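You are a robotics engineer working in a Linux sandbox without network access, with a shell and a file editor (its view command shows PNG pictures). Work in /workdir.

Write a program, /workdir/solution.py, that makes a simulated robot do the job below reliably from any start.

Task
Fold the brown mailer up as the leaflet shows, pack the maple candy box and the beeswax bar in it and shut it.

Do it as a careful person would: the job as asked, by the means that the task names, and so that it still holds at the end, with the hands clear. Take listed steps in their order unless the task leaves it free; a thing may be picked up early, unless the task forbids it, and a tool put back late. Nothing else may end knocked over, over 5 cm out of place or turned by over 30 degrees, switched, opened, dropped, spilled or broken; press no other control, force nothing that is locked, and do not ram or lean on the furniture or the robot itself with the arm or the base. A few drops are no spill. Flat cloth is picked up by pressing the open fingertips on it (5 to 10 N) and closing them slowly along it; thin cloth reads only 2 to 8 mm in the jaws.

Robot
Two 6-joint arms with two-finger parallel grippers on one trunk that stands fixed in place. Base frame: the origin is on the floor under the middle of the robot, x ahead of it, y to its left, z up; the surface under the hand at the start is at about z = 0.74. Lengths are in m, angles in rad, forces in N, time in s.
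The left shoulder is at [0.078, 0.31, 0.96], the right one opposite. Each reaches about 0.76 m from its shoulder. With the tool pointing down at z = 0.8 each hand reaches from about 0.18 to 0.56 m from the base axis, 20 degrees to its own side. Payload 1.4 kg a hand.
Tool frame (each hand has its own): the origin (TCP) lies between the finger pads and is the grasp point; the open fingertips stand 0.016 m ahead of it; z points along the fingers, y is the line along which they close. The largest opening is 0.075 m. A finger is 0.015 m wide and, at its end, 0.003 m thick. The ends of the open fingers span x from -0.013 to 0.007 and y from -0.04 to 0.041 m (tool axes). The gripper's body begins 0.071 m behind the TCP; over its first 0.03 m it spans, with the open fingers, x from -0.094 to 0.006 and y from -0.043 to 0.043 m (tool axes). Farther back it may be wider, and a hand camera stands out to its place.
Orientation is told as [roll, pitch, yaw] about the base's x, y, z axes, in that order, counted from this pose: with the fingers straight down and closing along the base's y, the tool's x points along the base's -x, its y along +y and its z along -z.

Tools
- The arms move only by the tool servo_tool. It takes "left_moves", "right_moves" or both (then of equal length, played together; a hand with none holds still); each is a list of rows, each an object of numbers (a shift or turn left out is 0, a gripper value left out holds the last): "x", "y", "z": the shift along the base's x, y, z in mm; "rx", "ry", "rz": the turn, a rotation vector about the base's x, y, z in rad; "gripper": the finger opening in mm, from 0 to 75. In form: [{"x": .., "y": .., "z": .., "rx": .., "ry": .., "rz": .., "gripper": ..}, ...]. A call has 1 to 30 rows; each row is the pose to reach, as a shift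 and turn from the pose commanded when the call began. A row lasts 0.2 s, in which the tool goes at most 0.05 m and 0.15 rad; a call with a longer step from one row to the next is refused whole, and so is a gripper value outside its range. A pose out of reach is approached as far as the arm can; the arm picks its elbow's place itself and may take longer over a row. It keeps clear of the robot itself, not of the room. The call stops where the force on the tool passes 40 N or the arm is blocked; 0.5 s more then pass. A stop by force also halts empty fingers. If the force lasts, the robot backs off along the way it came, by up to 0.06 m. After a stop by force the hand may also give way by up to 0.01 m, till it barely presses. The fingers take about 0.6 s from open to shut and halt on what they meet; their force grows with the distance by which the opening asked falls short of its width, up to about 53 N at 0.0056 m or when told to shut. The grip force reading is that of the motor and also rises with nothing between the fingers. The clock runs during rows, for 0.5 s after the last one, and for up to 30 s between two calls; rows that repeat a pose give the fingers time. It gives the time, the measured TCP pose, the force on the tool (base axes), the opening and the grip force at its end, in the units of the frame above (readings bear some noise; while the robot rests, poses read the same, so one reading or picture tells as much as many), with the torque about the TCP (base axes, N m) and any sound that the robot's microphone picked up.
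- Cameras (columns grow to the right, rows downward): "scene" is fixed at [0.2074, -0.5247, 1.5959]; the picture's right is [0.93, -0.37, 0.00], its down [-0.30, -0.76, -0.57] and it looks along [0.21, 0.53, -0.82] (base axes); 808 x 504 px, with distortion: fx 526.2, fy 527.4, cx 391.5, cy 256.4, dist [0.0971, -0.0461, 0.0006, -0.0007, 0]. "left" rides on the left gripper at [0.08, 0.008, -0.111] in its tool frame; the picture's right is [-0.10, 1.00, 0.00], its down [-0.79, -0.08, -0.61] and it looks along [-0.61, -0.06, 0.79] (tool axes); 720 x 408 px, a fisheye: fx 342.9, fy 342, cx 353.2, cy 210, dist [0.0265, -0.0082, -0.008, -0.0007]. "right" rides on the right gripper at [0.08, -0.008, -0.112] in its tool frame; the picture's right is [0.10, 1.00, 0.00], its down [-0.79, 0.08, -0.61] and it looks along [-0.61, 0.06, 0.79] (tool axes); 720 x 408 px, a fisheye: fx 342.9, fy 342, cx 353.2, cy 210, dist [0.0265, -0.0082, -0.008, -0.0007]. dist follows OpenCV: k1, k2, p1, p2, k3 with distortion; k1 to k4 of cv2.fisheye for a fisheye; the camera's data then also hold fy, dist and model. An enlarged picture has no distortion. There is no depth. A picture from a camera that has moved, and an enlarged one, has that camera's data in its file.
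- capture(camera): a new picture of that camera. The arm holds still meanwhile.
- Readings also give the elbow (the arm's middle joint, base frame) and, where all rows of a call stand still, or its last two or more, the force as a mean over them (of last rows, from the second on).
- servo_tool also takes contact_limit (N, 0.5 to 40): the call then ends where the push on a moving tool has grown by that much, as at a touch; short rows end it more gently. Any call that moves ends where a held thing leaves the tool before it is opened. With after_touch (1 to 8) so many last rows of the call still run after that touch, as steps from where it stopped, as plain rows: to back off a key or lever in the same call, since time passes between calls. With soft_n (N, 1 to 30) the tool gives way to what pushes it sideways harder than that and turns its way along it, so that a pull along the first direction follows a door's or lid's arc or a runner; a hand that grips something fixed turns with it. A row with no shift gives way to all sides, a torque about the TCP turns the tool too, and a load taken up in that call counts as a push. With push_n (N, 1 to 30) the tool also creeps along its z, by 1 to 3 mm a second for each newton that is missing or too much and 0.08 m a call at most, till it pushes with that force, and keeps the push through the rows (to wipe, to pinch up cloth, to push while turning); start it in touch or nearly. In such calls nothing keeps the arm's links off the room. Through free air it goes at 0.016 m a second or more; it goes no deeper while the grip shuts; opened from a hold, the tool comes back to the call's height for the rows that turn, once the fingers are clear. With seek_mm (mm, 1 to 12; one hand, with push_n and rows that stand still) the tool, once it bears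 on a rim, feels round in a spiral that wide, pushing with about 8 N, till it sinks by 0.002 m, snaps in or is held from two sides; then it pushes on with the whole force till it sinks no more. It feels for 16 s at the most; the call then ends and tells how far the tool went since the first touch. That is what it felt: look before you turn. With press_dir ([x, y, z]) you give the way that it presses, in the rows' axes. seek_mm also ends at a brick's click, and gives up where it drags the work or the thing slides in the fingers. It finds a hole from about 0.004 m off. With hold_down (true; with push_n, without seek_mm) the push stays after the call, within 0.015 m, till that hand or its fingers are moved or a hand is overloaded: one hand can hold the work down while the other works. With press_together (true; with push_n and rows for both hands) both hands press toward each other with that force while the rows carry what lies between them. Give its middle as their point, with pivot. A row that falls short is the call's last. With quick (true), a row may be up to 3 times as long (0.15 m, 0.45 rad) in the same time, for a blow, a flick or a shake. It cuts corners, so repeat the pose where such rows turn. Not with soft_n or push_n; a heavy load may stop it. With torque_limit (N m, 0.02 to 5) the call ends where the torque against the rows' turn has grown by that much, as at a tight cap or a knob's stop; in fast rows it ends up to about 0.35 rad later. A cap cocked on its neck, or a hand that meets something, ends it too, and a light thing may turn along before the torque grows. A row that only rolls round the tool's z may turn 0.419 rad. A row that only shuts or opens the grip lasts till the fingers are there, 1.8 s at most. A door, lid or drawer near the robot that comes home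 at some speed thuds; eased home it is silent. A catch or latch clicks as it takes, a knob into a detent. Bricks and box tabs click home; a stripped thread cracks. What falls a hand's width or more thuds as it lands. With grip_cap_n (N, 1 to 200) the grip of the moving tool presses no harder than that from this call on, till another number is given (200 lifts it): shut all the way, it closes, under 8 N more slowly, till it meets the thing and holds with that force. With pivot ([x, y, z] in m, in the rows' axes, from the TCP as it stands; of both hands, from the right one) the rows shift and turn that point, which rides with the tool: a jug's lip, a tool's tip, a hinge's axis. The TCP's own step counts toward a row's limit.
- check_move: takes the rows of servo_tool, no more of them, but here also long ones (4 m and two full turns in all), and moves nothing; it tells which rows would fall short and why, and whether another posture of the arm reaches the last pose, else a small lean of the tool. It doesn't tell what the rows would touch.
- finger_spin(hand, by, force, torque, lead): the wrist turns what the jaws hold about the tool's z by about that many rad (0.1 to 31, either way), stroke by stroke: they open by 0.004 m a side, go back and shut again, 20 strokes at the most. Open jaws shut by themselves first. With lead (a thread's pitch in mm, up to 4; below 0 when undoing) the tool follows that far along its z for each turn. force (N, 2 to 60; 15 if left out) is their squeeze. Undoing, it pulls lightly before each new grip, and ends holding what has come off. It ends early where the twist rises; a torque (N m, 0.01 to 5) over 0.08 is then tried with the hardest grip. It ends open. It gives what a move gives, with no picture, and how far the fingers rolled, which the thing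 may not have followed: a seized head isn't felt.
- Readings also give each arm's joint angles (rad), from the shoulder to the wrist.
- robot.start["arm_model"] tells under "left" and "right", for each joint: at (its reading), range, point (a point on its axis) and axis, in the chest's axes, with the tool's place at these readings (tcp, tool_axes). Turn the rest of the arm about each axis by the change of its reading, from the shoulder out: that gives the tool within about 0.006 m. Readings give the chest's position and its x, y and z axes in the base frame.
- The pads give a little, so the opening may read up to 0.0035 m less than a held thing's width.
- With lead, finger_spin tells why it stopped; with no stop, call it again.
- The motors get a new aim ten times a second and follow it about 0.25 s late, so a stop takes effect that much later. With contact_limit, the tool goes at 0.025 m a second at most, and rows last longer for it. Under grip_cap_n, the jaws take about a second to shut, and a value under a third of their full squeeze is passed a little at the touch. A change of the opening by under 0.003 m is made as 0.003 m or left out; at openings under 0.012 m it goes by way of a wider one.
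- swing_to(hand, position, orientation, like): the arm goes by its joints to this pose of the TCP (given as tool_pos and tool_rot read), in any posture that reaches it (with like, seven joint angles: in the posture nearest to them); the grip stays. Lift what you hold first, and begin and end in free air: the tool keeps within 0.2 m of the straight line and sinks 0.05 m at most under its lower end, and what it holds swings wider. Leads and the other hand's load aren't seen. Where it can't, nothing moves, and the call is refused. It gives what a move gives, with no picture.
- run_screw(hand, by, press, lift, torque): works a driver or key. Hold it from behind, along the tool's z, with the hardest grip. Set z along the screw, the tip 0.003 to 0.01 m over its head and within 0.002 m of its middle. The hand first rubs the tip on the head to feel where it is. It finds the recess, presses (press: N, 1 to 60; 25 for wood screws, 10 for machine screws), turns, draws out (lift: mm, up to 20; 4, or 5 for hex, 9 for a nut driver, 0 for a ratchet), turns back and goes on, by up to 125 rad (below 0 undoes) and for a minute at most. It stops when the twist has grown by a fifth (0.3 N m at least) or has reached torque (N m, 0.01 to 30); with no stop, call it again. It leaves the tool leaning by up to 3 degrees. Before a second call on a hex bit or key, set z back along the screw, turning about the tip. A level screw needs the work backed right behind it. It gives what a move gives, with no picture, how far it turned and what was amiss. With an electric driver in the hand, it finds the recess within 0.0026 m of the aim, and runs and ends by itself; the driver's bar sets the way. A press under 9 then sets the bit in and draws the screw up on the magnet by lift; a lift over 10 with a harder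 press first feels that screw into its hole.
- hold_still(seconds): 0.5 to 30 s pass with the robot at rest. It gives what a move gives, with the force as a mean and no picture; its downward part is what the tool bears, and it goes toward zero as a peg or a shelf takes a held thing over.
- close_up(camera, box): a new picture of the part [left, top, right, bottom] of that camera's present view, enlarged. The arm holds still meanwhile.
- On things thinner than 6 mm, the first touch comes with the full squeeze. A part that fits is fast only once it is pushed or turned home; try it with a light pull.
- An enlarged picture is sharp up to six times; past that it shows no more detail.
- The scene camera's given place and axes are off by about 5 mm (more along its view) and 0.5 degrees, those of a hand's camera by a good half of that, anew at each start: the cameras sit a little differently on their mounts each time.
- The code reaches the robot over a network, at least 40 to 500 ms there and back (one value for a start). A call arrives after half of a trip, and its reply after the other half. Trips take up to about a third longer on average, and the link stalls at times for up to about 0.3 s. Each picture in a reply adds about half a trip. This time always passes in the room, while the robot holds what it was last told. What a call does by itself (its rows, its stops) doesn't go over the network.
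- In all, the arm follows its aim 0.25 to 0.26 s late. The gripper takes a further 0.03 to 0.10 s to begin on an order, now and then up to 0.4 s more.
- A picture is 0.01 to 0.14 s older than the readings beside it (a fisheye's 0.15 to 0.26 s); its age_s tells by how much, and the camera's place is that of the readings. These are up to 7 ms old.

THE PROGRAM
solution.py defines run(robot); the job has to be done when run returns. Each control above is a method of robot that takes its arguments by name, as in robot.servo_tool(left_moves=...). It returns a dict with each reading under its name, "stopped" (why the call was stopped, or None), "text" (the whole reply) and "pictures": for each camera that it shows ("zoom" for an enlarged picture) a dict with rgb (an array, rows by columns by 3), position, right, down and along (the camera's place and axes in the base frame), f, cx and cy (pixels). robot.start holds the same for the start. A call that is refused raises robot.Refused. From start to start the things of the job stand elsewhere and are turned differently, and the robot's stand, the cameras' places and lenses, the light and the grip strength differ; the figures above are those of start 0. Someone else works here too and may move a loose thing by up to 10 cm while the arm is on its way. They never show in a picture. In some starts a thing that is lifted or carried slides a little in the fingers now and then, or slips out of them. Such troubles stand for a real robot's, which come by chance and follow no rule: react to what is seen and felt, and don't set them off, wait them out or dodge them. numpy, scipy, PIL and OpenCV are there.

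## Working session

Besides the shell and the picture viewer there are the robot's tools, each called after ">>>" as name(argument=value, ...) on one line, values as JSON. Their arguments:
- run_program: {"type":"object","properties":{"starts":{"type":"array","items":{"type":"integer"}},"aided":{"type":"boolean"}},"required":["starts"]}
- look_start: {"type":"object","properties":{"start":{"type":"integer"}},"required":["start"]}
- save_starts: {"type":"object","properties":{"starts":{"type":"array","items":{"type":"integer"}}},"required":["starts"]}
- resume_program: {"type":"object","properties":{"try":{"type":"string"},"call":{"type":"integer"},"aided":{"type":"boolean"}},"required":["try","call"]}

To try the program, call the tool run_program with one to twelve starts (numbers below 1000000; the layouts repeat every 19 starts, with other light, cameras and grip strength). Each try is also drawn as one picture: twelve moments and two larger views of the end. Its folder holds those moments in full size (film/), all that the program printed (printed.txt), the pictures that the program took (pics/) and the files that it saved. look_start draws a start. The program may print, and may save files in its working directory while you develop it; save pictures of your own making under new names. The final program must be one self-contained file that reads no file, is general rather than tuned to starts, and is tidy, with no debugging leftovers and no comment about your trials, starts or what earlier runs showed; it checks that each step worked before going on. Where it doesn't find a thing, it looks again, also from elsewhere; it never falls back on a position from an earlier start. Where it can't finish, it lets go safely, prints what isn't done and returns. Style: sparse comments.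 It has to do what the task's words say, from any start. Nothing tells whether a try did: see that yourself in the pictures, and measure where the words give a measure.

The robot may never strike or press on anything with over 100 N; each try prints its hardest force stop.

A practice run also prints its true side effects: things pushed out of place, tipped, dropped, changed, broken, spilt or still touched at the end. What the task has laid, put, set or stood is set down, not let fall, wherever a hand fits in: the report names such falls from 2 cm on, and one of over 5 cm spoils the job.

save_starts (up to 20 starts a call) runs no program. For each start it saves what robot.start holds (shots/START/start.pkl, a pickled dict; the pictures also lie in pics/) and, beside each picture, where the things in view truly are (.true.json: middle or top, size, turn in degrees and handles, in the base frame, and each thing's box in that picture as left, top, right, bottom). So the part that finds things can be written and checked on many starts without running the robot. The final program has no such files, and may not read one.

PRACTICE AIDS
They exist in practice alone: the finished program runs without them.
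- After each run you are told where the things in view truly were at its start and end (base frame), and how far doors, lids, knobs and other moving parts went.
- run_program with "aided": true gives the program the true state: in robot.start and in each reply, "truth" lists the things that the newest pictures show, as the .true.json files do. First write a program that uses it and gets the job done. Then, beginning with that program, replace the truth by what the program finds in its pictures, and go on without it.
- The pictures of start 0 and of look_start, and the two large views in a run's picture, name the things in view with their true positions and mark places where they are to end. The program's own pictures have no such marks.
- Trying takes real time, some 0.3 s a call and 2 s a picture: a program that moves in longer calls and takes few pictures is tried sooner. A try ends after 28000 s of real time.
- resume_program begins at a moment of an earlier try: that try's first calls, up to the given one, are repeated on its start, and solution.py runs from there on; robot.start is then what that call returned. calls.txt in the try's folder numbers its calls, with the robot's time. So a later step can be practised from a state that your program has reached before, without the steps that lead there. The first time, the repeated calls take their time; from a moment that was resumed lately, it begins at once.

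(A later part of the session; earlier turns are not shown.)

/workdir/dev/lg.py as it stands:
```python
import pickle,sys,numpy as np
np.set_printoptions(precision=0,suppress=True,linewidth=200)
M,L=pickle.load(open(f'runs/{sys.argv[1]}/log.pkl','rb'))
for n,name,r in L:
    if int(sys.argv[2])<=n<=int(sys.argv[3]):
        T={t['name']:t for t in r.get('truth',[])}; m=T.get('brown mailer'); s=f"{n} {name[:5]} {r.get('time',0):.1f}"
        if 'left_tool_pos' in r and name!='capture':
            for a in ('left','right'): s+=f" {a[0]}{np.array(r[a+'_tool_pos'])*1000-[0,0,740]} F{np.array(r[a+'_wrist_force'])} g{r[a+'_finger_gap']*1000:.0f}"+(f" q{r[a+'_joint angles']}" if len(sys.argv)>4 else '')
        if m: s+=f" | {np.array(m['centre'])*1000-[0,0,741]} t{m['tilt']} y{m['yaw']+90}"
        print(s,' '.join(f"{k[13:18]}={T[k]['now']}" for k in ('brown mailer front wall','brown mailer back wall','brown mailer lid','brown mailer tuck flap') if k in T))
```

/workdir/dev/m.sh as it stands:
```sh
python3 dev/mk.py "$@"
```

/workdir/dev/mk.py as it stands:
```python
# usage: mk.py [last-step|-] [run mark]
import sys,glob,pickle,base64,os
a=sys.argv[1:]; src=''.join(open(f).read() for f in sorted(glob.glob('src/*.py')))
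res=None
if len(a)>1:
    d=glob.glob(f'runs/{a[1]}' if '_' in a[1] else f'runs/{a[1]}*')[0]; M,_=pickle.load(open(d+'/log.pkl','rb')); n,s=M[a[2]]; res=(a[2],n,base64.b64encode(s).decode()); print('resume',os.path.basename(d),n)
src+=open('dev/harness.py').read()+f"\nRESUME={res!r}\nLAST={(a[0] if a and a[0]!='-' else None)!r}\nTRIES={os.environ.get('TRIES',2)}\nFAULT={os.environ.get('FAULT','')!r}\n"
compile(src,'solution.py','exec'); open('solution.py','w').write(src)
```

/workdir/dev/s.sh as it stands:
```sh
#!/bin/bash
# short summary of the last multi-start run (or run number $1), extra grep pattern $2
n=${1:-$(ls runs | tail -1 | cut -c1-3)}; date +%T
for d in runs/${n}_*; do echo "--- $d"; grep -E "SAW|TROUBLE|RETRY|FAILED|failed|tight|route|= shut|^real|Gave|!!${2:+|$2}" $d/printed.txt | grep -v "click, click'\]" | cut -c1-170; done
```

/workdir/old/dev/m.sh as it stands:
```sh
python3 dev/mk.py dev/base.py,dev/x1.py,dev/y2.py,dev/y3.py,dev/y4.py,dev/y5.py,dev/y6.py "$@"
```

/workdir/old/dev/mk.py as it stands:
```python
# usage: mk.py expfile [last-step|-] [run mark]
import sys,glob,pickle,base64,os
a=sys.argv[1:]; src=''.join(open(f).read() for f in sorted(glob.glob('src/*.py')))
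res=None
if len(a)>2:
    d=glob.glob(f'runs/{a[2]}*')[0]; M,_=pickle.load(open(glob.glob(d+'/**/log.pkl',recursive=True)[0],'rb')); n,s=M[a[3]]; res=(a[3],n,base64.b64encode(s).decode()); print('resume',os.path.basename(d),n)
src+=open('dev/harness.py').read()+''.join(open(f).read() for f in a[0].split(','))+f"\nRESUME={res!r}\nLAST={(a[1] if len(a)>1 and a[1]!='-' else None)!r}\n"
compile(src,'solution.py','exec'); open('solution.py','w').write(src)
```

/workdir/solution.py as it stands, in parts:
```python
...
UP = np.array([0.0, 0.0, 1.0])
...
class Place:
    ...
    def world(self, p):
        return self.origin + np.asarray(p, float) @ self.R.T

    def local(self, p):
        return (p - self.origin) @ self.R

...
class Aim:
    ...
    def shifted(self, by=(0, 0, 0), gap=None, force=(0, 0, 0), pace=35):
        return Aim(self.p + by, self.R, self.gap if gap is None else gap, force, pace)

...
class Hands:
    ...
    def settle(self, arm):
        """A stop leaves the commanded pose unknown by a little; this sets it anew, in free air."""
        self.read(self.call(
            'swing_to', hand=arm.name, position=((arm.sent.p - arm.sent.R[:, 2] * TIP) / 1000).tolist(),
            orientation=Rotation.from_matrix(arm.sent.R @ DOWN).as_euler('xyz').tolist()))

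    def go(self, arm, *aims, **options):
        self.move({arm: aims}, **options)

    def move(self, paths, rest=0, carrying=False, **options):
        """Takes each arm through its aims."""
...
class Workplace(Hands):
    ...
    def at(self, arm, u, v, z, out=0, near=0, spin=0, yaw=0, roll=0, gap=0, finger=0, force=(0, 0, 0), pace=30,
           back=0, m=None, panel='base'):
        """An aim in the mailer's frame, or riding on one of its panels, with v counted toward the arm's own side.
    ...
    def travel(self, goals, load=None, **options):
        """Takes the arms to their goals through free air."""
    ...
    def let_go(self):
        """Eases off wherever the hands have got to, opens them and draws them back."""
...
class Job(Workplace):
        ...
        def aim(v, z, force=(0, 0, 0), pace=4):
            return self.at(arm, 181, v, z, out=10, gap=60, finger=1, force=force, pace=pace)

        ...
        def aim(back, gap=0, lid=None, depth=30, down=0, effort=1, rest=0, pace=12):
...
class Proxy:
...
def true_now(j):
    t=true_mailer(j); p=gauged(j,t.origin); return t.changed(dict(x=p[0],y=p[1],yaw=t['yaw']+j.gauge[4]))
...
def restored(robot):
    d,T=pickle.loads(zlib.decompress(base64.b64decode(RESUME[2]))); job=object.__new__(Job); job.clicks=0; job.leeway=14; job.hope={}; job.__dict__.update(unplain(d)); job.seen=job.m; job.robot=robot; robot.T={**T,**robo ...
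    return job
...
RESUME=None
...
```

View /workdir/dev/a.png

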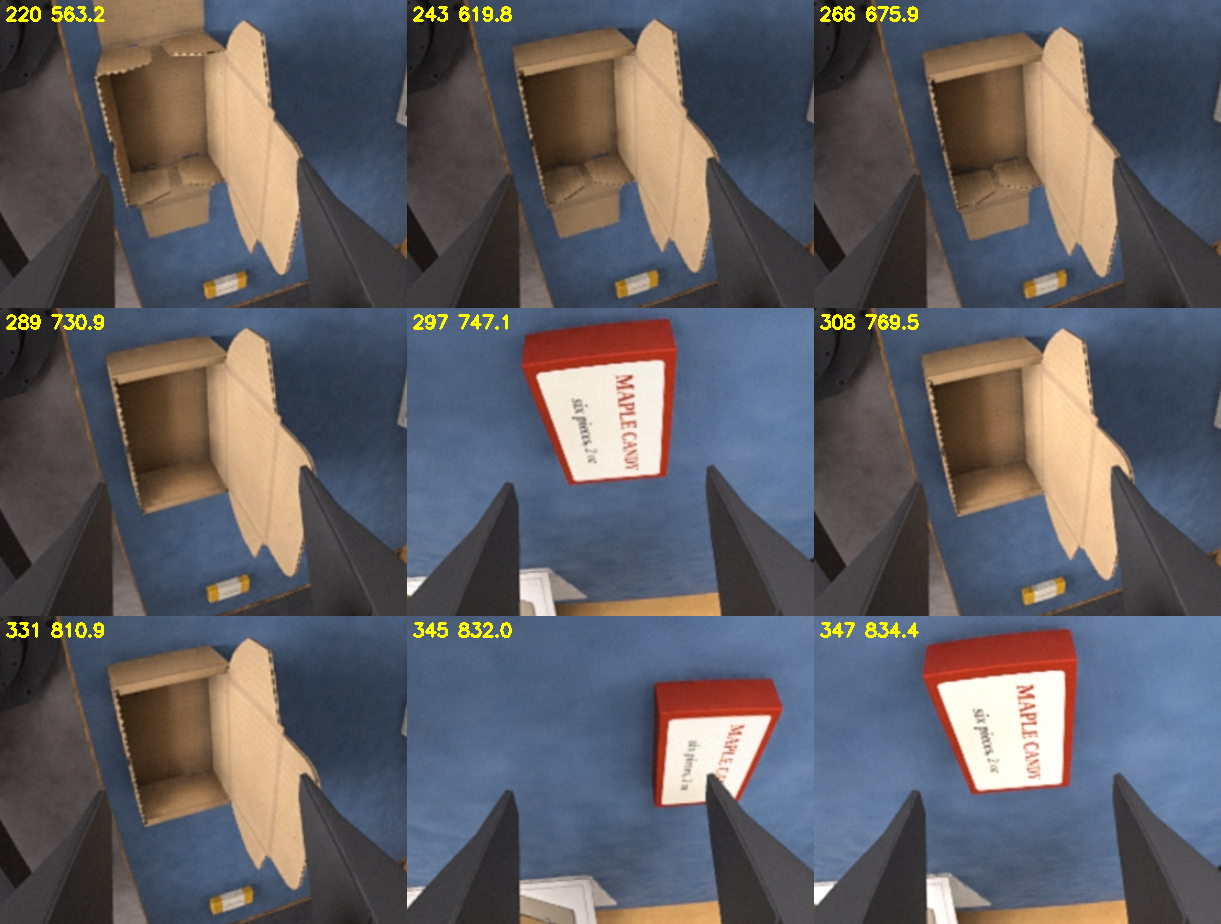

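```bash
cd /workdir && TRIES=4 dev/m.sh back
```

```text
(no output)
```

>>> run_program(starts=[62,63,66,69,80], aided=true)

```text
start 62: the program ran to its end; ended at 286 s after 118 calls; force stops 0; side effects: none; picture: runs/105_start62/film.png
truly, at the start (base frame, m): brown mailer middle [0.343, 0.1, 0.741], turned -97.0 degrees; maple candy box middle [0.53, 0.317, 0.749], turned 69.0 degrees; brown mailer inside top [0.347, 0.1, 0.743], turned -97.0 degrees; beeswax bar middle [0.499, -0.14, 0.748], turned 108.0 degrees; brown mailer left inner wall middle [0.368, 0.288, 0.741], turned to 0.0 degrees (shut 90.0, open 0.0); brown mailer left wall top middle [0.364, 0.254, 0.741], turned to 0.0 degrees (shut 90.0, open 0.0); brown mailer left outer wall middle [0.359, 0.219, 0.741], turned to -0.0 degrees (shut 90.0, open 0.0); brown mailer left front ear middle [0.274, 0.219, 0.741], turned to -0.0 degrees (shut 90.0, open 0.0); brown mailer left back ear middle [0.441, 0.197, 0.741], turned to 0.0 degrees (shut 90.0, open 0.0); brown mailer front wall middle [0.259, 0.112, 0.741], turned to 0.0 degrees (shut 90.0, open 0.0); brown mailer left lid wing middle [0.525, 0.178, 0.741], turned to 0.0 degrees (shut 90.0, open 0.0); brown mailer back wall middle [0.428, 0.089, 0.741], turned to -0.0 degrees (shut 90.0, open 0.0); brown mailer lid middle [0.511, 0.078, 0.741], turned to -0.0 degrees (shut 90.0, open 0.0); end wall middle [0.365, -0.73, 0.798], turned -90.0 degrees; brown mailer right front ear middle [0.246, 0.004, 0.741], turned to -0.0 degrees (shut 90.0, open 0.0); brown mailer right outer wall middle [0.328, -0.019, 0.741], turned to -0.0 degrees (shut 90.0, open 0.0)
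truly, at the end (base frame, m): brown mailer middle [0.333, 0.02, 0.741], turned -108.0 degrees; maple candy box middle [0.456, 0.413, 0.749], turned 0.0 degrees; brown mailer inside top [0.337, 0.019, 0.743], turned -108.0 degrees; brown mailer right lid wing middle [0.392, -0.105, 0.846], turned to -1.4 degrees (shut 90.0, open 0.0); brown mailer left lid wing middle [0.455, 0.085, 0.846], turned to 0.1 degrees (shut 90.0, open 0.0); brown mailer right back ear middle [0.358, -0.102, 0.771], turned to -10.6 degrees (shut 90.0, open 0.0); brown mailer left inner wall middle [0.393, 0.2, 0.742], turned to 0.0 degrees (shut 90.0, open 0.0); brown mailer left wall top middle [0.382, 0.167, 0.742], turned to 0.2 degrees (shut 90.0, open 0.0); brown mailer right inner wall middle [0.273, -0.159, 0.742], turned to 0.0 degrees (shut 90.0, open 0.0); brown mailer left back ear middle [0.427, 0.103, 0.771], turned to -10.6 degrees (shut 90.0, open 0.0); brown mailer right wall top middle [0.284, -0.126, 0.742], turned to 0.4 degrees (shut 90.0, open 0.0); brown mailer left outer wall middle [0.371, 0.134, 0.742], turned to 0.2 degrees (shut 90.0, open 0.0); brown mailer right outer wall middle [0.295, -0.093, 0.742], turned to 0.4 degrees (shut 90.0, open 0.0); brown mailer lid middle [0.423, -0.01, 0.846], turned to -28.5 degrees (shut 90.0, open 0.0); brown mailer tuck flap middle [0.469, -0.025, 0.91], turned to 0.1 degrees (shut 90.0, open 0.0); brown mailer left front ear middle [0.288, 0.15, 0.742], turned to 0.2 degrees (shut 90.0, open 0.0)
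truly, parts that move: brown mailer left inner wall turns from 90 (shut) to 0 (open) degrees: 0 at the start, 0 to 0 on the way, 0 at the end; brown mailer left wall top turns from 90 (shut) to 0 (open) degrees: 0 at the start, 0 to 0.2 on the way, 0.2 at the end; brown mailer left outer wall turns from 90 (shut) to 0 (open) degrees: -0 at the start, -1.5 to 0.2 on the way, 0.2 at the end; brown mailer left front ear turns from 90 (shut) to 0 (open) degrees: -0 at the start, -0 to 0.2 on the way, 0.2 at the end; brown mailer left back ear turns from 90 (shut) to 0 (open) degrees: 0 at the start, -25.2 to 0 on the way, -10.6 at the end; brown mailer front wall turns from 90 (shut) to 0 (open) degrees: 0 at the start, 0 to 0 on the way, 0 at the end; brown mailer left lid wing turns from 90 (shut) to 0 (open) degrees: 0 at the start, 0 to 0.1 on the way, 0.1 at the end; brown mailer back wall turns from 90 (shut) to 0 (open) degrees: -0 at the start, -0 to 109.4 on the way, 81.5 at the end

start 63: the program ran to its end; ended at 274 s after 139 calls; force stops 0; side effects: none; picture: runs/105_start63/film.png
truly, at the start (base frame, m): brown mailer middle [0.441, 0.098, 0.741], turned -94.0 degrees; maple candy box middle [0.404, 0.36, 0.749], turned -173.0 degrees; brown mailer inside top [0.445, 0.098, 0.743], turned -94.0 degrees; beeswax bar middle [0.523, -0.285, 0.748], turned -178.0 degrees; brown mailer front wall middle [0.356, 0.104, 0.741], turned to 0.0 degrees (shut 90.0, open 0.0); brown mailer left front ear middle [0.364, 0.213, 0.741], turned to -0.0 degrees (shut 90.0, open 0.0); brown mailer left outer wall middle [0.449, 0.218, 0.741], turned to -0.0 degrees (shut 90.0, open 0.0); brown mailer right front ear middle [0.35,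 -0.004, 0.741], turned to -0.0 degrees (shut 90.0, open 0.0); brown mailer left wall top middle [0.451, 0.253, 0.741], turned to 0.0 degrees (shut 90.0, open 0.0); brown mailer left inner wall middle [0.454, 0.287, 0.741], turned to 0.0 degrees (shut 90.0, open 0.0); brown mailer right outer wall middle [0.433, -0.021, 0.741], turned to -0.0 degrees (shut 90.0, open 0.0); end wall middle [0.465, -0.78, 0.798], turned -90.0 degrees; brown mailer back wall middle [0.527, 0.093, 0.741], turned to -0.0 degrees (shut 90.0, open 0.0); brown mailer left back ear middle [0.532, 0.201, 0.741], turned to 0.0 degrees (shut 90.0, open 0.0); brown mailer right wall top middle [0.431, -0.056, 0.741], turned to 0.0 degrees (shut 90.0, open 0.0); brown mailer right inner wall middle [0.429, -0.09, 0.741], turned to 0.0 degrees (shut 90.0, open 0.0)
truly, at the end (base frame, m): brown mailer middle [0.331, 0.014, 0.741], turned -108.0 degrees; maple candy box middle [0.455, 0.411, 0.749], turned -180.0 degrees; brown mailer inside top [0.334, 0.012, 0.743], turned -108.0 degrees; beeswax bar middle [0.455, -0.413, 0.748], turned -180.0 degrees; brown mailer right lid wing middle [0.391, -0.111, 0.846], turned to -2.1 degrees (shut 90.0, open 0.0); brown mailer right back ear middle [0.358, -0.109, 0.771], turned to -11.2 degrees (shut 90.0, open 0.0); brown mailer left lid wing middle [0.451, 0.08, 0.846], turned to 0.1 degrees (shut 90.0, open 0.0); brown mailer left inner wall middle [0.388, 0.194, 0.742], turned to -0.0 degrees (shut 90.0, open 0.0); brown mailer left wall top middle [0.377, 0.161, 0.742], turned to 0.3 degrees (shut 90.0, open 0.0); brown mailer right inner wall middle [0.274, -0.167, 0.743], turned to 0.1 degrees (shut 90.0, open 0.0); brown mailer left back ear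 middle [0.423, 0.098, 0.771], turned to -11.2 degrees (shut 90.0, open 0.0); brown mailer right wall top middle [0.284, -0.134, 0.742], turned to 0.6 degrees (shut 90.0, open 0.0); brown mailer left outer wall middle [0.367, 0.128, 0.742], turned to 0.2 degrees (shut 90.0, open 0.0); brown mailer right outer wall middle [0.294, -0.101, 0.742], turned to 0.4 degrees (shut 90.0, open 0.0); brown mailer lid middle [0.421, -0.015, 0.846], turned to -28.1 degrees (shut 90.0, open 0.0); brown mailer tuck flap middle [0.467, -0.03, 0.91], turned to 0.1 degrees (shut 90.0, open 0.0)
truly, parts that move: brown mailer front wall turns from 90 (shut) to 0 (open) degrees: 0 at the start, 0 to 0 on the way, 0 at the end; brown mailer left front ear turns from 90 (shut) to 0 (open) degrees: -0 at the start, -0 to 0.2 on the way, 0.2 at the end; brown mailer left outer wall turns from 90 (shut) to 0 (open) degrees: -0 at the start, -1.6 to 0.2 on the way, 0.2 at the end; brown mailer right front ear turns from 90 (shut) to 0 (open) degrees: -0 at the start, -0 to -0 on the way, 0 at the end; brown mailer left wall top turns from 90 (shut) to 0 (open) degrees: 0 at the start, 0 to 0.3 on the way, 0.3 at the end; brown mailer left inner wall turns from 90 (shut) to 0 (open) degrees: 0 at the start, 0 to 0 on the way, -0 at the end; brown mailer right outer wall turns from 90 (shut) to 0 (open) degrees: -0 at the start, -0.1 to 1 on the way, 0.4 at the end; brown mailer back wall turns from 90 (shut) to 0 (open) degrees: -0 at the start, -1.3 to 109.1 on the way, 81.5 at the end

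start 66: the program ran to its end; ended at 274 s after 134 calls; force stops 1, the hardest at 40 N; side effects: none; picture: runs/105_start66/film.png
truly, at the start (base frame, m): brown mailer middle [0.265, 0.017, 0.741], turned -89.0 degrees; maple candy box middle [0.424, 0.327, 0.749], turned 166.0 degrees; brown mailer inside top [0.269, 0.017, 0.743], turned -89.0 degrees; beeswax bar middle [0.322, -0.367, 0.748], turned -105.0 degrees; brown mailer left back ear middle [0.347, 0.127, 0.741], turned to 0.0 degrees (shut 90.0, open 0.0); brown mailer left lid wing middle [0.433, 0.121, 0.741], turned to 0.0 degrees (shut 90.0, open 0.0); brown mailer left wall top middle [0.262, 0.172, 0.741], turned to 0.0 degrees (shut 90.0, open 0.0); brown mailer left outer wall middle [0.263, 0.137, 0.741], turned to -0.0 degrees (shut 90.0, open 0.0); brown mailer left inner wall middle [0.261, 0.206, 0.741], turned to 0.0 degrees (shut 90.0, open 0.0); brown mailer back wall middle [0.351, 0.019, 0.741], turned to -0.0 degrees (shut 90.0, open 0.0); brown mailer right wall top middle [0.269, -0.138, 0.741], turned to 0.0 degrees (shut 90.0, open 0.0); brown mailer right inner wall middle [0.27, -0.172, 0.741], turned to 0.0 degrees (shut 90.0, open 0.0); brown mailer lid middle [0.435, 0.02, 0.741], turned to -0.0 degrees (shut 90.0, open 0.0); brown mailer right outer wall middle [0.268, -0.103, 0.741], turned to -0.0 degrees (shut 90.0, open 0.0); brown mailer right back ear middle [0.352, -0.09, 0.741], turned to 0.0 degrees (shut 90.0, open 0.0); brown mailer left front ear middle [0.179, 0.124, 0.741], turned to -0.0 degrees (shut 90.0, open 0.0)
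truly, at the end (base frame, m): brown mailer middle [0.293, 0.002, 0.741], turned -110.0 degrees; maple candy box middle [0.459, 0.406, 0.749], turned -180.0 degrees; brown mailer inside top [0.297, 0.001, 0.743], turned -110.0 degrees; beeswax bar middle [0.455, -0.417, 0.748], turned 179.0 degrees; brown mailer right lid wing middle [0.35, -0.125, 0.845], turned to -1.6 degrees (shut 90.0, open 0.0); brown mailer left lid wing middle [0.417, 0.064, 0.846], turned to 0.1 degrees (shut 90.0, open 0.0); brown mailer right back ear middle [0.315, -0.121, 0.771], turned to -7.9 degrees (shut 90.0, open 0.0); brown mailer left inner wall middle [0.356, 0.18, 0.742], turned to 0.0 degrees (shut 90.0, open 0.0); brown mailer left back ear middle [0.388, 0.084, 0.771], turned to -7.9 degrees (shut 90.0, open 0.0); brown mailer left wall top middle [0.345, 0.148, 0.742], turned to 0.5 degrees (shut 90.0, open 0.0); brown mailer tuck flap middle [0.429, -0.046, 0.909], turned to 0.1 degrees (shut 90.0, open 0.0); brown mailer lid middle [0.384, -0.03, 0.845], turned to -27.5 degrees (shut 90.0, open 0.0); brown mailer right wall top middle [0.241, -0.144, 0.742], turned to 0.1 degrees (shut 90.0, open 0.0); brown mailer right inner wall middle [0.229, -0.176, 0.742], turned to -0.0 degrees (shut 90.0, open 0.0); brown mailer left outer wall middle [0.333, 0.115, 0.742], turned to 0.2 degrees (shut 90.0, open 0.0); brown mailer right outer wall middle [0.253, -0.111, 0.742], turned to 0.4 degrees (shut 90.0, open 0.0)
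truly, parts that move: brown mailer left back ear turns from 90 (shut) to 0 (open) degrees: 0 at the start, -23 to 0.1 on the way, -7.9 at the end; brown mailer left lid wing turns from 90 (shut) to 0 (open) degrees: 0 at the start, 0 to 0.1 on the way, 0.1 at the end; brown mailer left wall top turns from 90 (shut) to 0 (open) degrees: 0 at the start, 0 to 0.6 on the way, 0.5 at the end; brown mailer left outer wall turns from 90 (shut) to 0 (open) degrees: -0 at the start, -1.7 to 0.2 on the way, 0.2 at the end; brown mailer left inner wall turns from 90 (shut) to 0 (open) degrees: 0 at the start, 0 to 0 on the way, 0 at the end; brown mailer back wall turns from 90 (shut) to 0 (open) degrees: -0 at the start, -0 to 109.4 on the way, 80.3 at the end; brown mailer right wall top turns from 90 (shut) to 0 (open) degrees: 0 at the start, 0 to 0.2 on the way, 0.1 at the end; brown mailer right inner wall turns from 90 (shut) to 0 (open) degrees: 0 at the start, 0 to 0 on the way, -0 at the end

start 69: the program ran to its end; ended at 248 s after 119 calls; force stops 1, the hardest at 64 N; side effects: none; picture: runs/105_start69/film.png
truly, at the start (base frame, m): brown mailer middle [0.307, -0.023, 0.741], turned -106.0 degrees; maple candy box middle [0.472, 0.144, 0.749], turned 35.0 degrees; brown mailer inside top [0.311, -0.024, 0.743], turned -106.0 degrees; beeswax bar middle [0.451, -0.308, 0.748], turned 50.0 degrees; brown mailer right inner wall middle [0.255, -0.205, 0.741], turned to 0.0 degrees (shut 90.0, open 0.0); brown mailer left inner wall middle [0.36, 0.158, 0.741], turned to 0.0 degrees (shut 90.0, open 0.0); brown mailer right wall top middle [0.264, -0.172, 0.741], turned to 0.0 degrees (shut 90.0, open 0.0); brown mailer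 left wall top middle [0.351, 0.125, 0.741], turned to 0.0 degrees (shut 90.0, open 0.0); end wall middle [0.315, -0.88, 0.798], turned -90.0 degrees; brown mailer right outer wall middle [0.274, -0.139, 0.741], turned to -0.0 degrees (shut 90.0, open 0.0); brown mailer right back ear middle [0.358, -0.151, 0.741], turned to 0.0 degrees (shut 90.0, open 0.0); brown mailer left front ear middle [0.257, 0.105, 0.741], turned to -0.0 degrees (shut 90.0, open 0.0); brown mailer left outer wall middle [0.341, 0.092, 0.741], turned to -0.0 degrees (shut 90.0, open 0.0)
truly, at the end (base frame, m): brown mailer middle [0.285, 0.005, 0.741], turned -107.0 degrees; maple candy box middle [0.455, 0.405, 0.749], turned 0.0 degrees; brown mailer inside top [0.289, 0.004, 0.743], turned -107.0 degrees; beeswax bar middle [0.454, -0.418, 0.748], turned -1.0 degrees; brown mailer right lid wing middle [0.349, -0.119, 0.845], turned to -1.5 degrees (shut 90.0, open 0.0); brown mailer left lid wing middle [0.406, 0.073, 0.845], turned to 0.1 degrees (shut 90.0, open 0.0); brown mailer right back ear middle [0.314, -0.117, 0.77], turned to -10.6 degrees (shut 90.0, open 0.0); brown mailer left inner wall middle [0.34, 0.186, 0.742], turned to 0.0 degrees (shut 90.0, open 0.0); brown mailer left back ear middle [0.377, 0.091, 0.77], turned to -10.6 degrees (shut 90.0, open 0.0); brown mailer left wall top middle [0.33, 0.154, 0.742], turned to 0.5 degrees (shut 90.0, open 0.0); brown mailer tuck flap middle [0.424, -0.037, 0.909], turned to 0.0 degrees (shut 90.0, open 0.0); brown mailer lid middle [0.377, -0.023, 0.845], turned to -27.9 degrees (shut 90.0, open 0.0); brown mailer right inner wall middle [0.23, -0.176, 0.743], turned to -0.0 degrees (shut 90.0, open 0.0); brown mailer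 right wall top middle [0.24, -0.143, 0.742], turned to 1.1 degrees (shut 90.0, open 0.0); brown mailer left outer wall middle [0.32, 0.12, 0.742], turned to 0.1 degrees (shut 90.0, open 0.0); brown mailer right outer wall middle [0.25, -0.109, 0.742], turned to 0.5 degrees (shut 90.0, open 0.0)
truly, parts that move: brown mailer right inner wall turns from 90 (shut) to 0 (open) degrees: 0 at the start, 0 to 0 on the way, -0 at the end; brown mailer left inner wall turns from 90 (shut) to 0 (open) degrees: 0 at the start, 0 to 0 on the way, 0 at the end; brown mailer right wall top turns from 90 (shut) to 0 (open) degrees: 0 at the start, 0 to 1.3 on the way, 1.1 at the end; brown mailer left wall top turns from 90 (shut) to 0 (open) degrees: 0 at the start, 0 to 0.5 on the way, 0.5 at the end; brown mailer right outer wall turns from 90 (shut) to 0 (open) degrees: -0 at the start, -0 to 1.3 on the way, 0.5 at the end; brown mailer right back ear turns from 90 (shut) to 0 (open) degrees: 0 at the start, -27.8 to 0 on the way, -10.6 at the end; brown mailer left front ear turns from 90 (shut) to 0 (open) degrees: -0 at the start, -0 to 0.1 on the way, 0.1 at the end; brown mailer left outer wall turns from 90 (shut) to 0 (open) degrees: -0 at the start, -1.8 to 0.1 on the way, 0.1 at the end

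start 80: the program ran to its end; ended at 255 s after 125 calls; force stops 1, the hardest at 67 N; side effects: none; picture: runs/105_start80/film.png
truly, at the start (base frame, m): brown mailer middle [0.419, 0.02, 0.741], turned -72.0 degrees; maple candy box middle [0.542, 0.26, 0.749], turned -105.0 degrees; brown mailer inside top [0.423, 0.021, 0.743], turned -72.0 degrees; beeswax bar middle [0.485, -0.336, 0.748], turned 107.0 degrees; end wall middle [0.415, -0.83, 0.798], turned -90.0 degrees; brown mailer left inner wall middle [0.361, 0.2, 0.741], turned to 0.0 degrees (shut 90.0, open 0.0); comb frame middle [0.415, -0.87, 0.792], turned -90.0 degrees; brown mailer left wall top middle [0.372, 0.167, 0.741], turned to 0.0 degrees (shut 90.0, open 0.0); brown mailer left outer wall middle [0.382, 0.134, 0.741], turned to -0.0 degrees (shut 90.0, open 0.0); entrance wall middle [0.415, -0.91, 0.798], turned -90.0 degrees; brown mailer left front ear middle [0.306, 0.098, 0.741], turned to -0.0 degrees (shut 90.0, open 0.0); brown mailer left back ear middle [0.466, 0.149, 0.741], turned to 0.0 degrees (shut 90.0, open 0.0); brown mailer right inner wall middle [0.476, -0.16, 0.741], turned to 0.0 degrees (shut 90.0, open 0.0)
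truly, at the end (base frame, m): brown mailer middle [0.344, 0.008, 0.741], turned -107.0 degrees; maple candy box middle [0.46, 0.41, 0.749], turned -179.0 degrees; brown mailer inside top [0.348, 0.006, 0.743], turned -107.0 degrees; brown mailer right lid wing middle [0.406, -0.115, 0.846], turned to -1.5 degrees (shut 90.0, open 0.0); brown mailer left lid wing middle [0.463, 0.077, 0.846], turned to 0.1 degrees (shut 90.0, open 0.0); brown mailer right back ear middle [0.374, -0.114, 0.771], turned to -12.2 degrees (shut 90.0, open 0.0); brown mailer left inner wall middle [0.398, 0.189, 0.742], turned to -0.0 degrees (shut 90.0, open 0.0); brown mailer left wall top middle [0.388, 0.156, 0.742], turned to 0.2 degrees (shut 90.0, open 0.0); brown mailer right inner wall middle [0.29, -0.174, 0.743], turned to 0.2 degrees (shut 90.0, open 0.0); brown mailer left back ear middle [0.435, 0.093, 0.771], turned to -12.2 degrees (shut 90.0, open 0.0); brown mailer right wall top middle [0.3, -0.141, 0.742], turned to 0.3 degrees (shut 90.0, open 0.0); brown mailer left outer wall middle [0.378, 0.123, 0.742], turned to 0.2 degrees (shut 90.0, open 0.0); brown mailer right outer wall middle [0.31, -0.107, 0.742], turned to 0.4 degrees (shut 90.0, open 0.0); brown mailer lid middle [0.434, -0.019, 0.846], turned to -28.2 degrees (shut 90.0, open 0.0); brown mailer tuck flap middle [0.479, -0.033, 0.911], turned to 0.0 degrees (shut 90.0, open 0.0); brown mailer left front ear middle [0.294, 0.136, 0.742], turned to 0.2 degrees (shut 90.0, open 0.0)
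truly, parts that move: brown mailer left inner wall turns from 90 (shut) to 0 (open) degrees: 0 at the start, 0 to 0 on the way, -0 at the end; brown mailer left wall top turns from 90 (shut) to 0 (open) degrees: 0 at the start, 0 to 0.2 on the way, 0.2 at the end; brown mailer left outer wall turns from 90 (shut) to 0 (open) degrees: -0 at the start, -1.1 to 0.2 on the way, 0.2 at the end; brown mailer left front ear turns from 90 (shut) to 0 (open) degrees: -0 at the start, -0 to 0.2 on the way, 0.2 at the end; brown mailer left back ear turns from 90 (shut) to 0 (open) degrees: 0 at the start, -29.4 to 0.1 on the way, -12.2 at the end; brown mailer right inner wall turns from 90 (shut) to 0 (open) degrees: 0 at the start, 0 to 0.2 on the way, 0.2 at the end; brown mailer right front ear turns from 90 (shut) to 0 (open) degrees: -0 at the start, -0 to -0 on the way, 0 at the end; brown mailer right wall top turns from 90 (shut) to 0 (open) degrees: 0 at the start, -0.1 to 0.4 on the way, 0.3 at the end
```

```bash
cd /workdir && dev/s.sh 105 | grep -v "^real" | grep -v "TROUBLE stopped" | cut -c1-130; python3 dev/dr.py 105
```

```text
01:46:03
--- runs/105_start62
   !! 67 ["right hand out of reach, approached as far as the arm can: row 22 (row 22: the arm would meet the robot's body; short b
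   TROUBLE an arm fell short
   RETRY fold_back 1
--- runs/105_start63
   RETRY park 1
   !! 87 ["right hand out of reach, approached as far as the arm can: row 3 (row 3: the arm would meet the robot's body; short by 
   TROUBLE an arm fell short
   !! 88 ["right hand out of reach, approached as far as the arm can: row 1 (row 1: the arm would meet the robot's body; short by 
   tight right room 3@0 arms 320@0 [0.27, 0.43, 2.64, 0.31, 1.04, -1.18]
   !! 90 ["right hand out of reach, approached as far as the arm can: row 1 (row 1: the arm would meet the robot's body; short by 
   tight right room 3@0 arms 93@2 [0.27, 0.43, 2.64, 0.31, 1.04, -1.18]
   RETRY fold_back 1
--- runs/105_start66
   !! 67 ['stopped in row 13 (left hand): the force on the tool passed its limit at 40 N (the readings are from after the stop); t
   RETRY fold_back 1
--- runs/105_start69
   !! 75 ["right hand out of reach, approached as far as the arm can: row 14 (row 14: the arm would meet the robot's body; short b
   TROUBLE an arm fell short
   !! 76 ['stopped in row 2 (right hand): the force on the tool passed its limit at 64 N (the readings are from after the stop); t
   RETRY fold_back 1
--- runs/105_start80
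   !! 73 ["right hand out of reach, approached as far as the arm can: row 3 (row 3: the arm would meet the robot's body; short by 
   TROUBLE an arm fell short
   !! 74 ['stopped in row 3 (right hand): the force on the tool passed its limit at 67 N (the readings are from after the stop); t
   RETRY fold_back 1
105/62 80 [273 -44 -17]->[58 63  0] | sp40 [-12 113] 86/108 | sp43 [  73 -124] 86/101 
105/63 100 [306  -5 -17]->[24 19  0] | sp1 [ -5 119] 31/38 | sp87 [  -4 -129] 31/39 
105/66 67 [265  17   1]->[-2 -4 -1] | sp84 [ 18 145] 4/46 | sp88 [  36 -137] 6/9 STOP
105/66 80 [263  13   0]->[ -4 -10  -6] | sp85 [ 19 144] 17/98 | sp89 [  36 -138] 23/19 
105/66 88 [259   3  -6]->[16  0 -4] | sp84 [-15 123] 25/79 | sp89 [  31 -142] 6/21 
105/66 96 [275   3 -10]->[18  3 -9] | sp85 [-11 121] 37/52 | sp89 [  36 -141] 6/9 
105/69 67 [307 -23 -16]->[-7 23  5] | sp45 [  3 119] 31/40 | sp86 [  39 -147] 24/50 
105/69 76 [300   0 -11]->[-14   8  -6] | sp45 [ -0 122] 5/6 | sp87 [  40 -142] 30/44 STOP
105/80 74 [419  20  18]->[-114   -4  -38] | sp5 [  2 123] 35/38 | sp86 [  51 -145] 212/216 STOP
105/80 86 [305  17 -20]->[ 36 -12   5] | sp4 [ -5 121] 27/33 | sp86 [  24 -142] 50/56 
```

```bash
cd /workdir && grep -h "!! 7[34]" runs/105_start80/printed.txt | cut -c1-520; python3 dev/lg.py 105_start80 71 75; dev/m.sh back 102_start61 parkB && cat >> solution.py <<'E'
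def run(robot):
    j=restored(Proxy(robot,RESUME[1])); j.step='x'; R,L=j.right,j.left
    for name,v,hv,out,spin,F,ff in (('v124',124,124,42,90,9,.55),('v100',100,124,42,90,9,.55),('v75',75,124,42,90,9,.55),('v75/75',75,75,42,90,9,.55),('v75F5',75,124,42,90,5,.55),('v185',185,124,42,90,9,.55),('sp0 140',140,124,30,0,9,.55),('sp45 140',140,124,30,45,9,.55)):
        for sign in (-1,1):
            j.m=true_now(j); m0=j.m
            a=j.at(R,-sign*20,v,4+spin/30,out=out,spin=spin,yaw=m0.yaw); h=j.at(L,0,hv,4,out=30,yaw=-m0.yaw)
            d=m0.R[:,0]*sign; f=F*(ff*d-UP)
            try:
                j.travel({R:a.shifted(UP*25),L:h.shifted(UP*25)})
                j.move({R:[a.shifted(UP*12),a.shifted(pace=4),a.shifted(force=-F*UP)],L:[h.shifted(UP*12),h.shifted(pace=4),h.shifted(force=-5*UP)]})
                p0=R.p.copy(); loc=true_now(j).local(p0); s=f'{name} {sign} {loc}'
                j.go(R,a.shifted(d*45,force=f,pace=10)); s+=f' | {(true_now(j).world(loc)-p0)@d:.0f}/{(R.p-p0)@d:.0f} F{R.force@m0.R}'
                print(s)
                j.move({x:[x.aim.shifted(force=-5*UP),x.aim.shifted(),x.aim.shifted(UP*25)] for x in j.arms})
            except Trouble as t: print(name,t); j.let_go(); [j.settle(x) for x in j.arms]
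    print(' '*2500)
E
```

```text
   !! 73 ["right hand out of reach, approached as far as the arm can: row 3 (row 3: the arm would meet the robot's body; short by 0.008 m and 0.0 rad)"]
   !! 74 ['stopped in row 3 (right hand): the force on the tool passed its limit at 67 N (the readings are from after the stop); the commanded pose is now the measured one']
71 servo 113.0 l[382. 146.  43.] F[0. 1. 1.] g0 r[ 512. -113.   48.] F[-0. -0.  1.] g0 | [419.  20.   0.] t0 y18.0 back =-0.0
72 servo 119.7 l[351. 136.  17.] F[3. 1. 4.] g0 r[ 318. -163.   16.] F[11.  0. 12.] g0 | [318.  15.   1.] t0 y-14.0 back =-0.0
73 servo 120.9 l[349. 134.  17.] F[2. 4. 4.] g0 r[ 301. -164.   16.] F[11.  1. 13.] g0 | [310.  15.   1.] t0 y-17.0 back =-0.0
74 servo 122.1 l[349. 128.  19.] F[1. 0. 4.] g12 r[ 302. -162.   17.] F[ 1. -4.  9.] g7 | [305.  16.   1.] t0 y-20.0 front=0.0 back =0.0
75 servo 124.5 l[351. 170.  94.] F[ 1. -0. -2.] g12 r[ 308. -161.   20.] F[ 1. -3.  8.] g0 | [305.  17.   1.] t0 y-20.0 back =-0.0
resume 102_start61 65
```

>>> resume_program(try="102_start61", call=65, aided=true)

```text
start 61: the program ran to its end; ended at 259 s after 68 calls; force stops 1, the hardest at 40 N; side effects: none; picture: runs/106_start61/film.png
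truly, at the start (base frame, m): brown mailer middle [0.419, 0.02, 0.741], turned -72.0 degrees; maple candy box middle [0.542, 0.26, 0.749], turned -105.0 degrees; brown mailer inside top [0.423, 0.021, 0.743], turned -72.0 degrees; beeswax bar middle [0.485, -0.336, 0.748], turned 107.0 degrees; brown mailer left inner wall middle [0.361, 0.2, 0.741], turned to 0.0 degrees (shut 90.0, open 0.0); brown mailer left wall top middle [0.372, 0.167, 0.741], turned to 0.0 degrees (shut 90.0, open 0.0); brown mailer left outer wall middle [0.382, 0.134, 0.741], turned to -0.0 degrees (shut 90.0, open 0.0); brown mailer left back ear middle [0.466, 0.149, 0.741], turned to 0.0 degrees (shut 90.0, open 0.0)
truly, at the end (base frame, m): brown mailer middle [0.429, 0.018, 0.742], turned -66.0 degrees; maple candy box middle [0.467, 0.418, 0.749], turned -179.0 degrees; brown mailer inside top [0.432, 0.02, 0.743], turned -66.0 degrees; beeswax bar middle [0.472, -0.402, 0.748], turned -180.0 degrees; brown mailer left outer wall middle [0.379, 0.128, 0.741], turned to -0.0 degrees (shut 90.0, open 0.0); brown mailer right wall top middle [0.492, -0.123, 0.742], turned to 0.3 degrees (shut 90.0, open 0.0); brown mailer left wall top middle [0.365, 0.159, 0.742], turned to 0.1 degrees (shut 90.0, open 0.0); brown mailer right outer wall middle [0.478, -0.091, 0.741], turned to -0.0 degrees (shut 90.0, open 0.0); brown mailer right inner wall middle [0.506, -0.154, 0.742], turned to 0.1 degrees (shut 90.0, open 0.0); brown mailer left inner wall middle [0.351, 0.191, 0.742], turned to -0.0 degrees (shut 90.0, open 0.0); brown mailer left back ear middle [0.461, 0.152, 0.742], turned to 0.0 degrees (shut 90.0, open 0.0); brown mailer left front ear middle [0.307, 0.083, 0.742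], turned to 0.0 degrees (shut 90.0, open 0.0); brown mailer right back ear middle [0.55, -0.047, 0.742], turned to 0.0 degrees (shut 90.0, open 0.0); brown mailer right front ear middle [0.397, -0.116, 0.742], turned to 0.1 degrees (shut 90.0, open 0.0); brown mailer back wall middle [0.507, 0.053, 0.742], turned to 0.0 degrees (shut 90.0, open 0.0); brown mailer front wall middle [0.351, -0.017, 0.742], turned to 0.0 degrees (shut 90.0, open 0.0)
truly, parts that move: brown mailer left inner wall turns from 90 (shut) to 0 (open) degrees: 0 at the start, 0 to 0 on the way, -0 at the end; brown mailer left wall top turns from 90 (shut) to 0 (open) degrees: 0 at the start, 0 to 0.1 on the way, 0.1 at the end; brown mailer left outer wall turns from 90 (shut) to 0 (open) degrees: -0 at the start, -0 to -0 on the way, -0 at the end; brown mailer left back ear turns from 90 (shut) to 0 (open) degrees: 0 at the start, 0 to 0 on the way, 0 at the end; brown mailer right inner wall turns from 90 (shut) to 0 (open) degrees: 0 at the start, 0 to 0.1 on the way, 0.1 at the end; brown mailer left lid wing turns from 90 (shut) to 0 (open) degrees: 0 at the start, 0 to 0 on the way, 0 at the end; brown mailer right wall top turns from 90 (shut) to 0 (open) degrees: 0 at the start, -0.1 to 0.4 on the way, 0.3 at the end; brown mailer right outer wall turns from 90 (shut) to 0 (open) degrees: -0 at the start, -0 to -0 on the way, -0 at the end
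```

```bash
cd /workdir && cat runs/$(ls runs | tail -1)/printed.txt | cut -c1-170 | grep -v '^ *$'
```

```text
v124 -1 [  20.  -126.7    6.8] | 19/44 F[ 5.8 -0.2  9.2]
v124 1 [ -18.9 -129.6    6.4] | 11/25 F[-8.  -1.1 12.5]
v100 -1 [ 19.  -96.3   6.5] | 20/48 F[ 5.  -1.1 10.7]
v100 1 [ -19.4 -103.4    6.5] | 13/30 F[-6.9 -1.3 13.6]
v75 -1 [ 18.6 -71.2   6.6] | 17/44 F[ 6.2 -0.3  7.4]
   !! 88 ['stopped in row 5 (right hand): the force on the tool passed its limit at 40 N (the readings are from after the stop); the commanded pose is now the measured on
v75 stopped in row 5 (right hand): the force on the tool passed its limit at 40 N (the readings are from after the stop); the commanded pose is now the measured one
v75/75 -1 [ 19.6 -75.7   6.7] | 12/42 F[ 6.3 -1.7  9.1]
v75/75 1 [-19.8 -76.7   4.5] | 27/31 F[-7.3 -0.4 11.4]
v75F5 -1 [ 19.8 -75.    7.2] | 11/45 F[ 3.1 -1.2  4.3]
v75F5 1 [-21.  -77.    4.8] | 31/35 F[-4.2  0.4  4.3]
v185 -1 [  19.4 -189.1    7.1] | 24/47 F[ 4.6 -1.7  7.5]
v185 1 [ -19.2 -185.3    7.3] | 23/40 F[-6.2  0.   8.6]
sp0 140 -1 [  18.9 -140.8    3.2] | 25/48 F[ 5.7 -0.5  8. ]
sp0 140 1 [ -20.  -141.8    2.9] | 24/44 F[-6.4 -1.   9.5]
sp45 140 -1 [  20.7 -143.4    5. ] | 26/49 F[ 5.9 -0.7  7.9]
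sp45 140 1 [ -20.7 -142.6    5.1] | 19/36 F[-6.4  0.   9.8]
```

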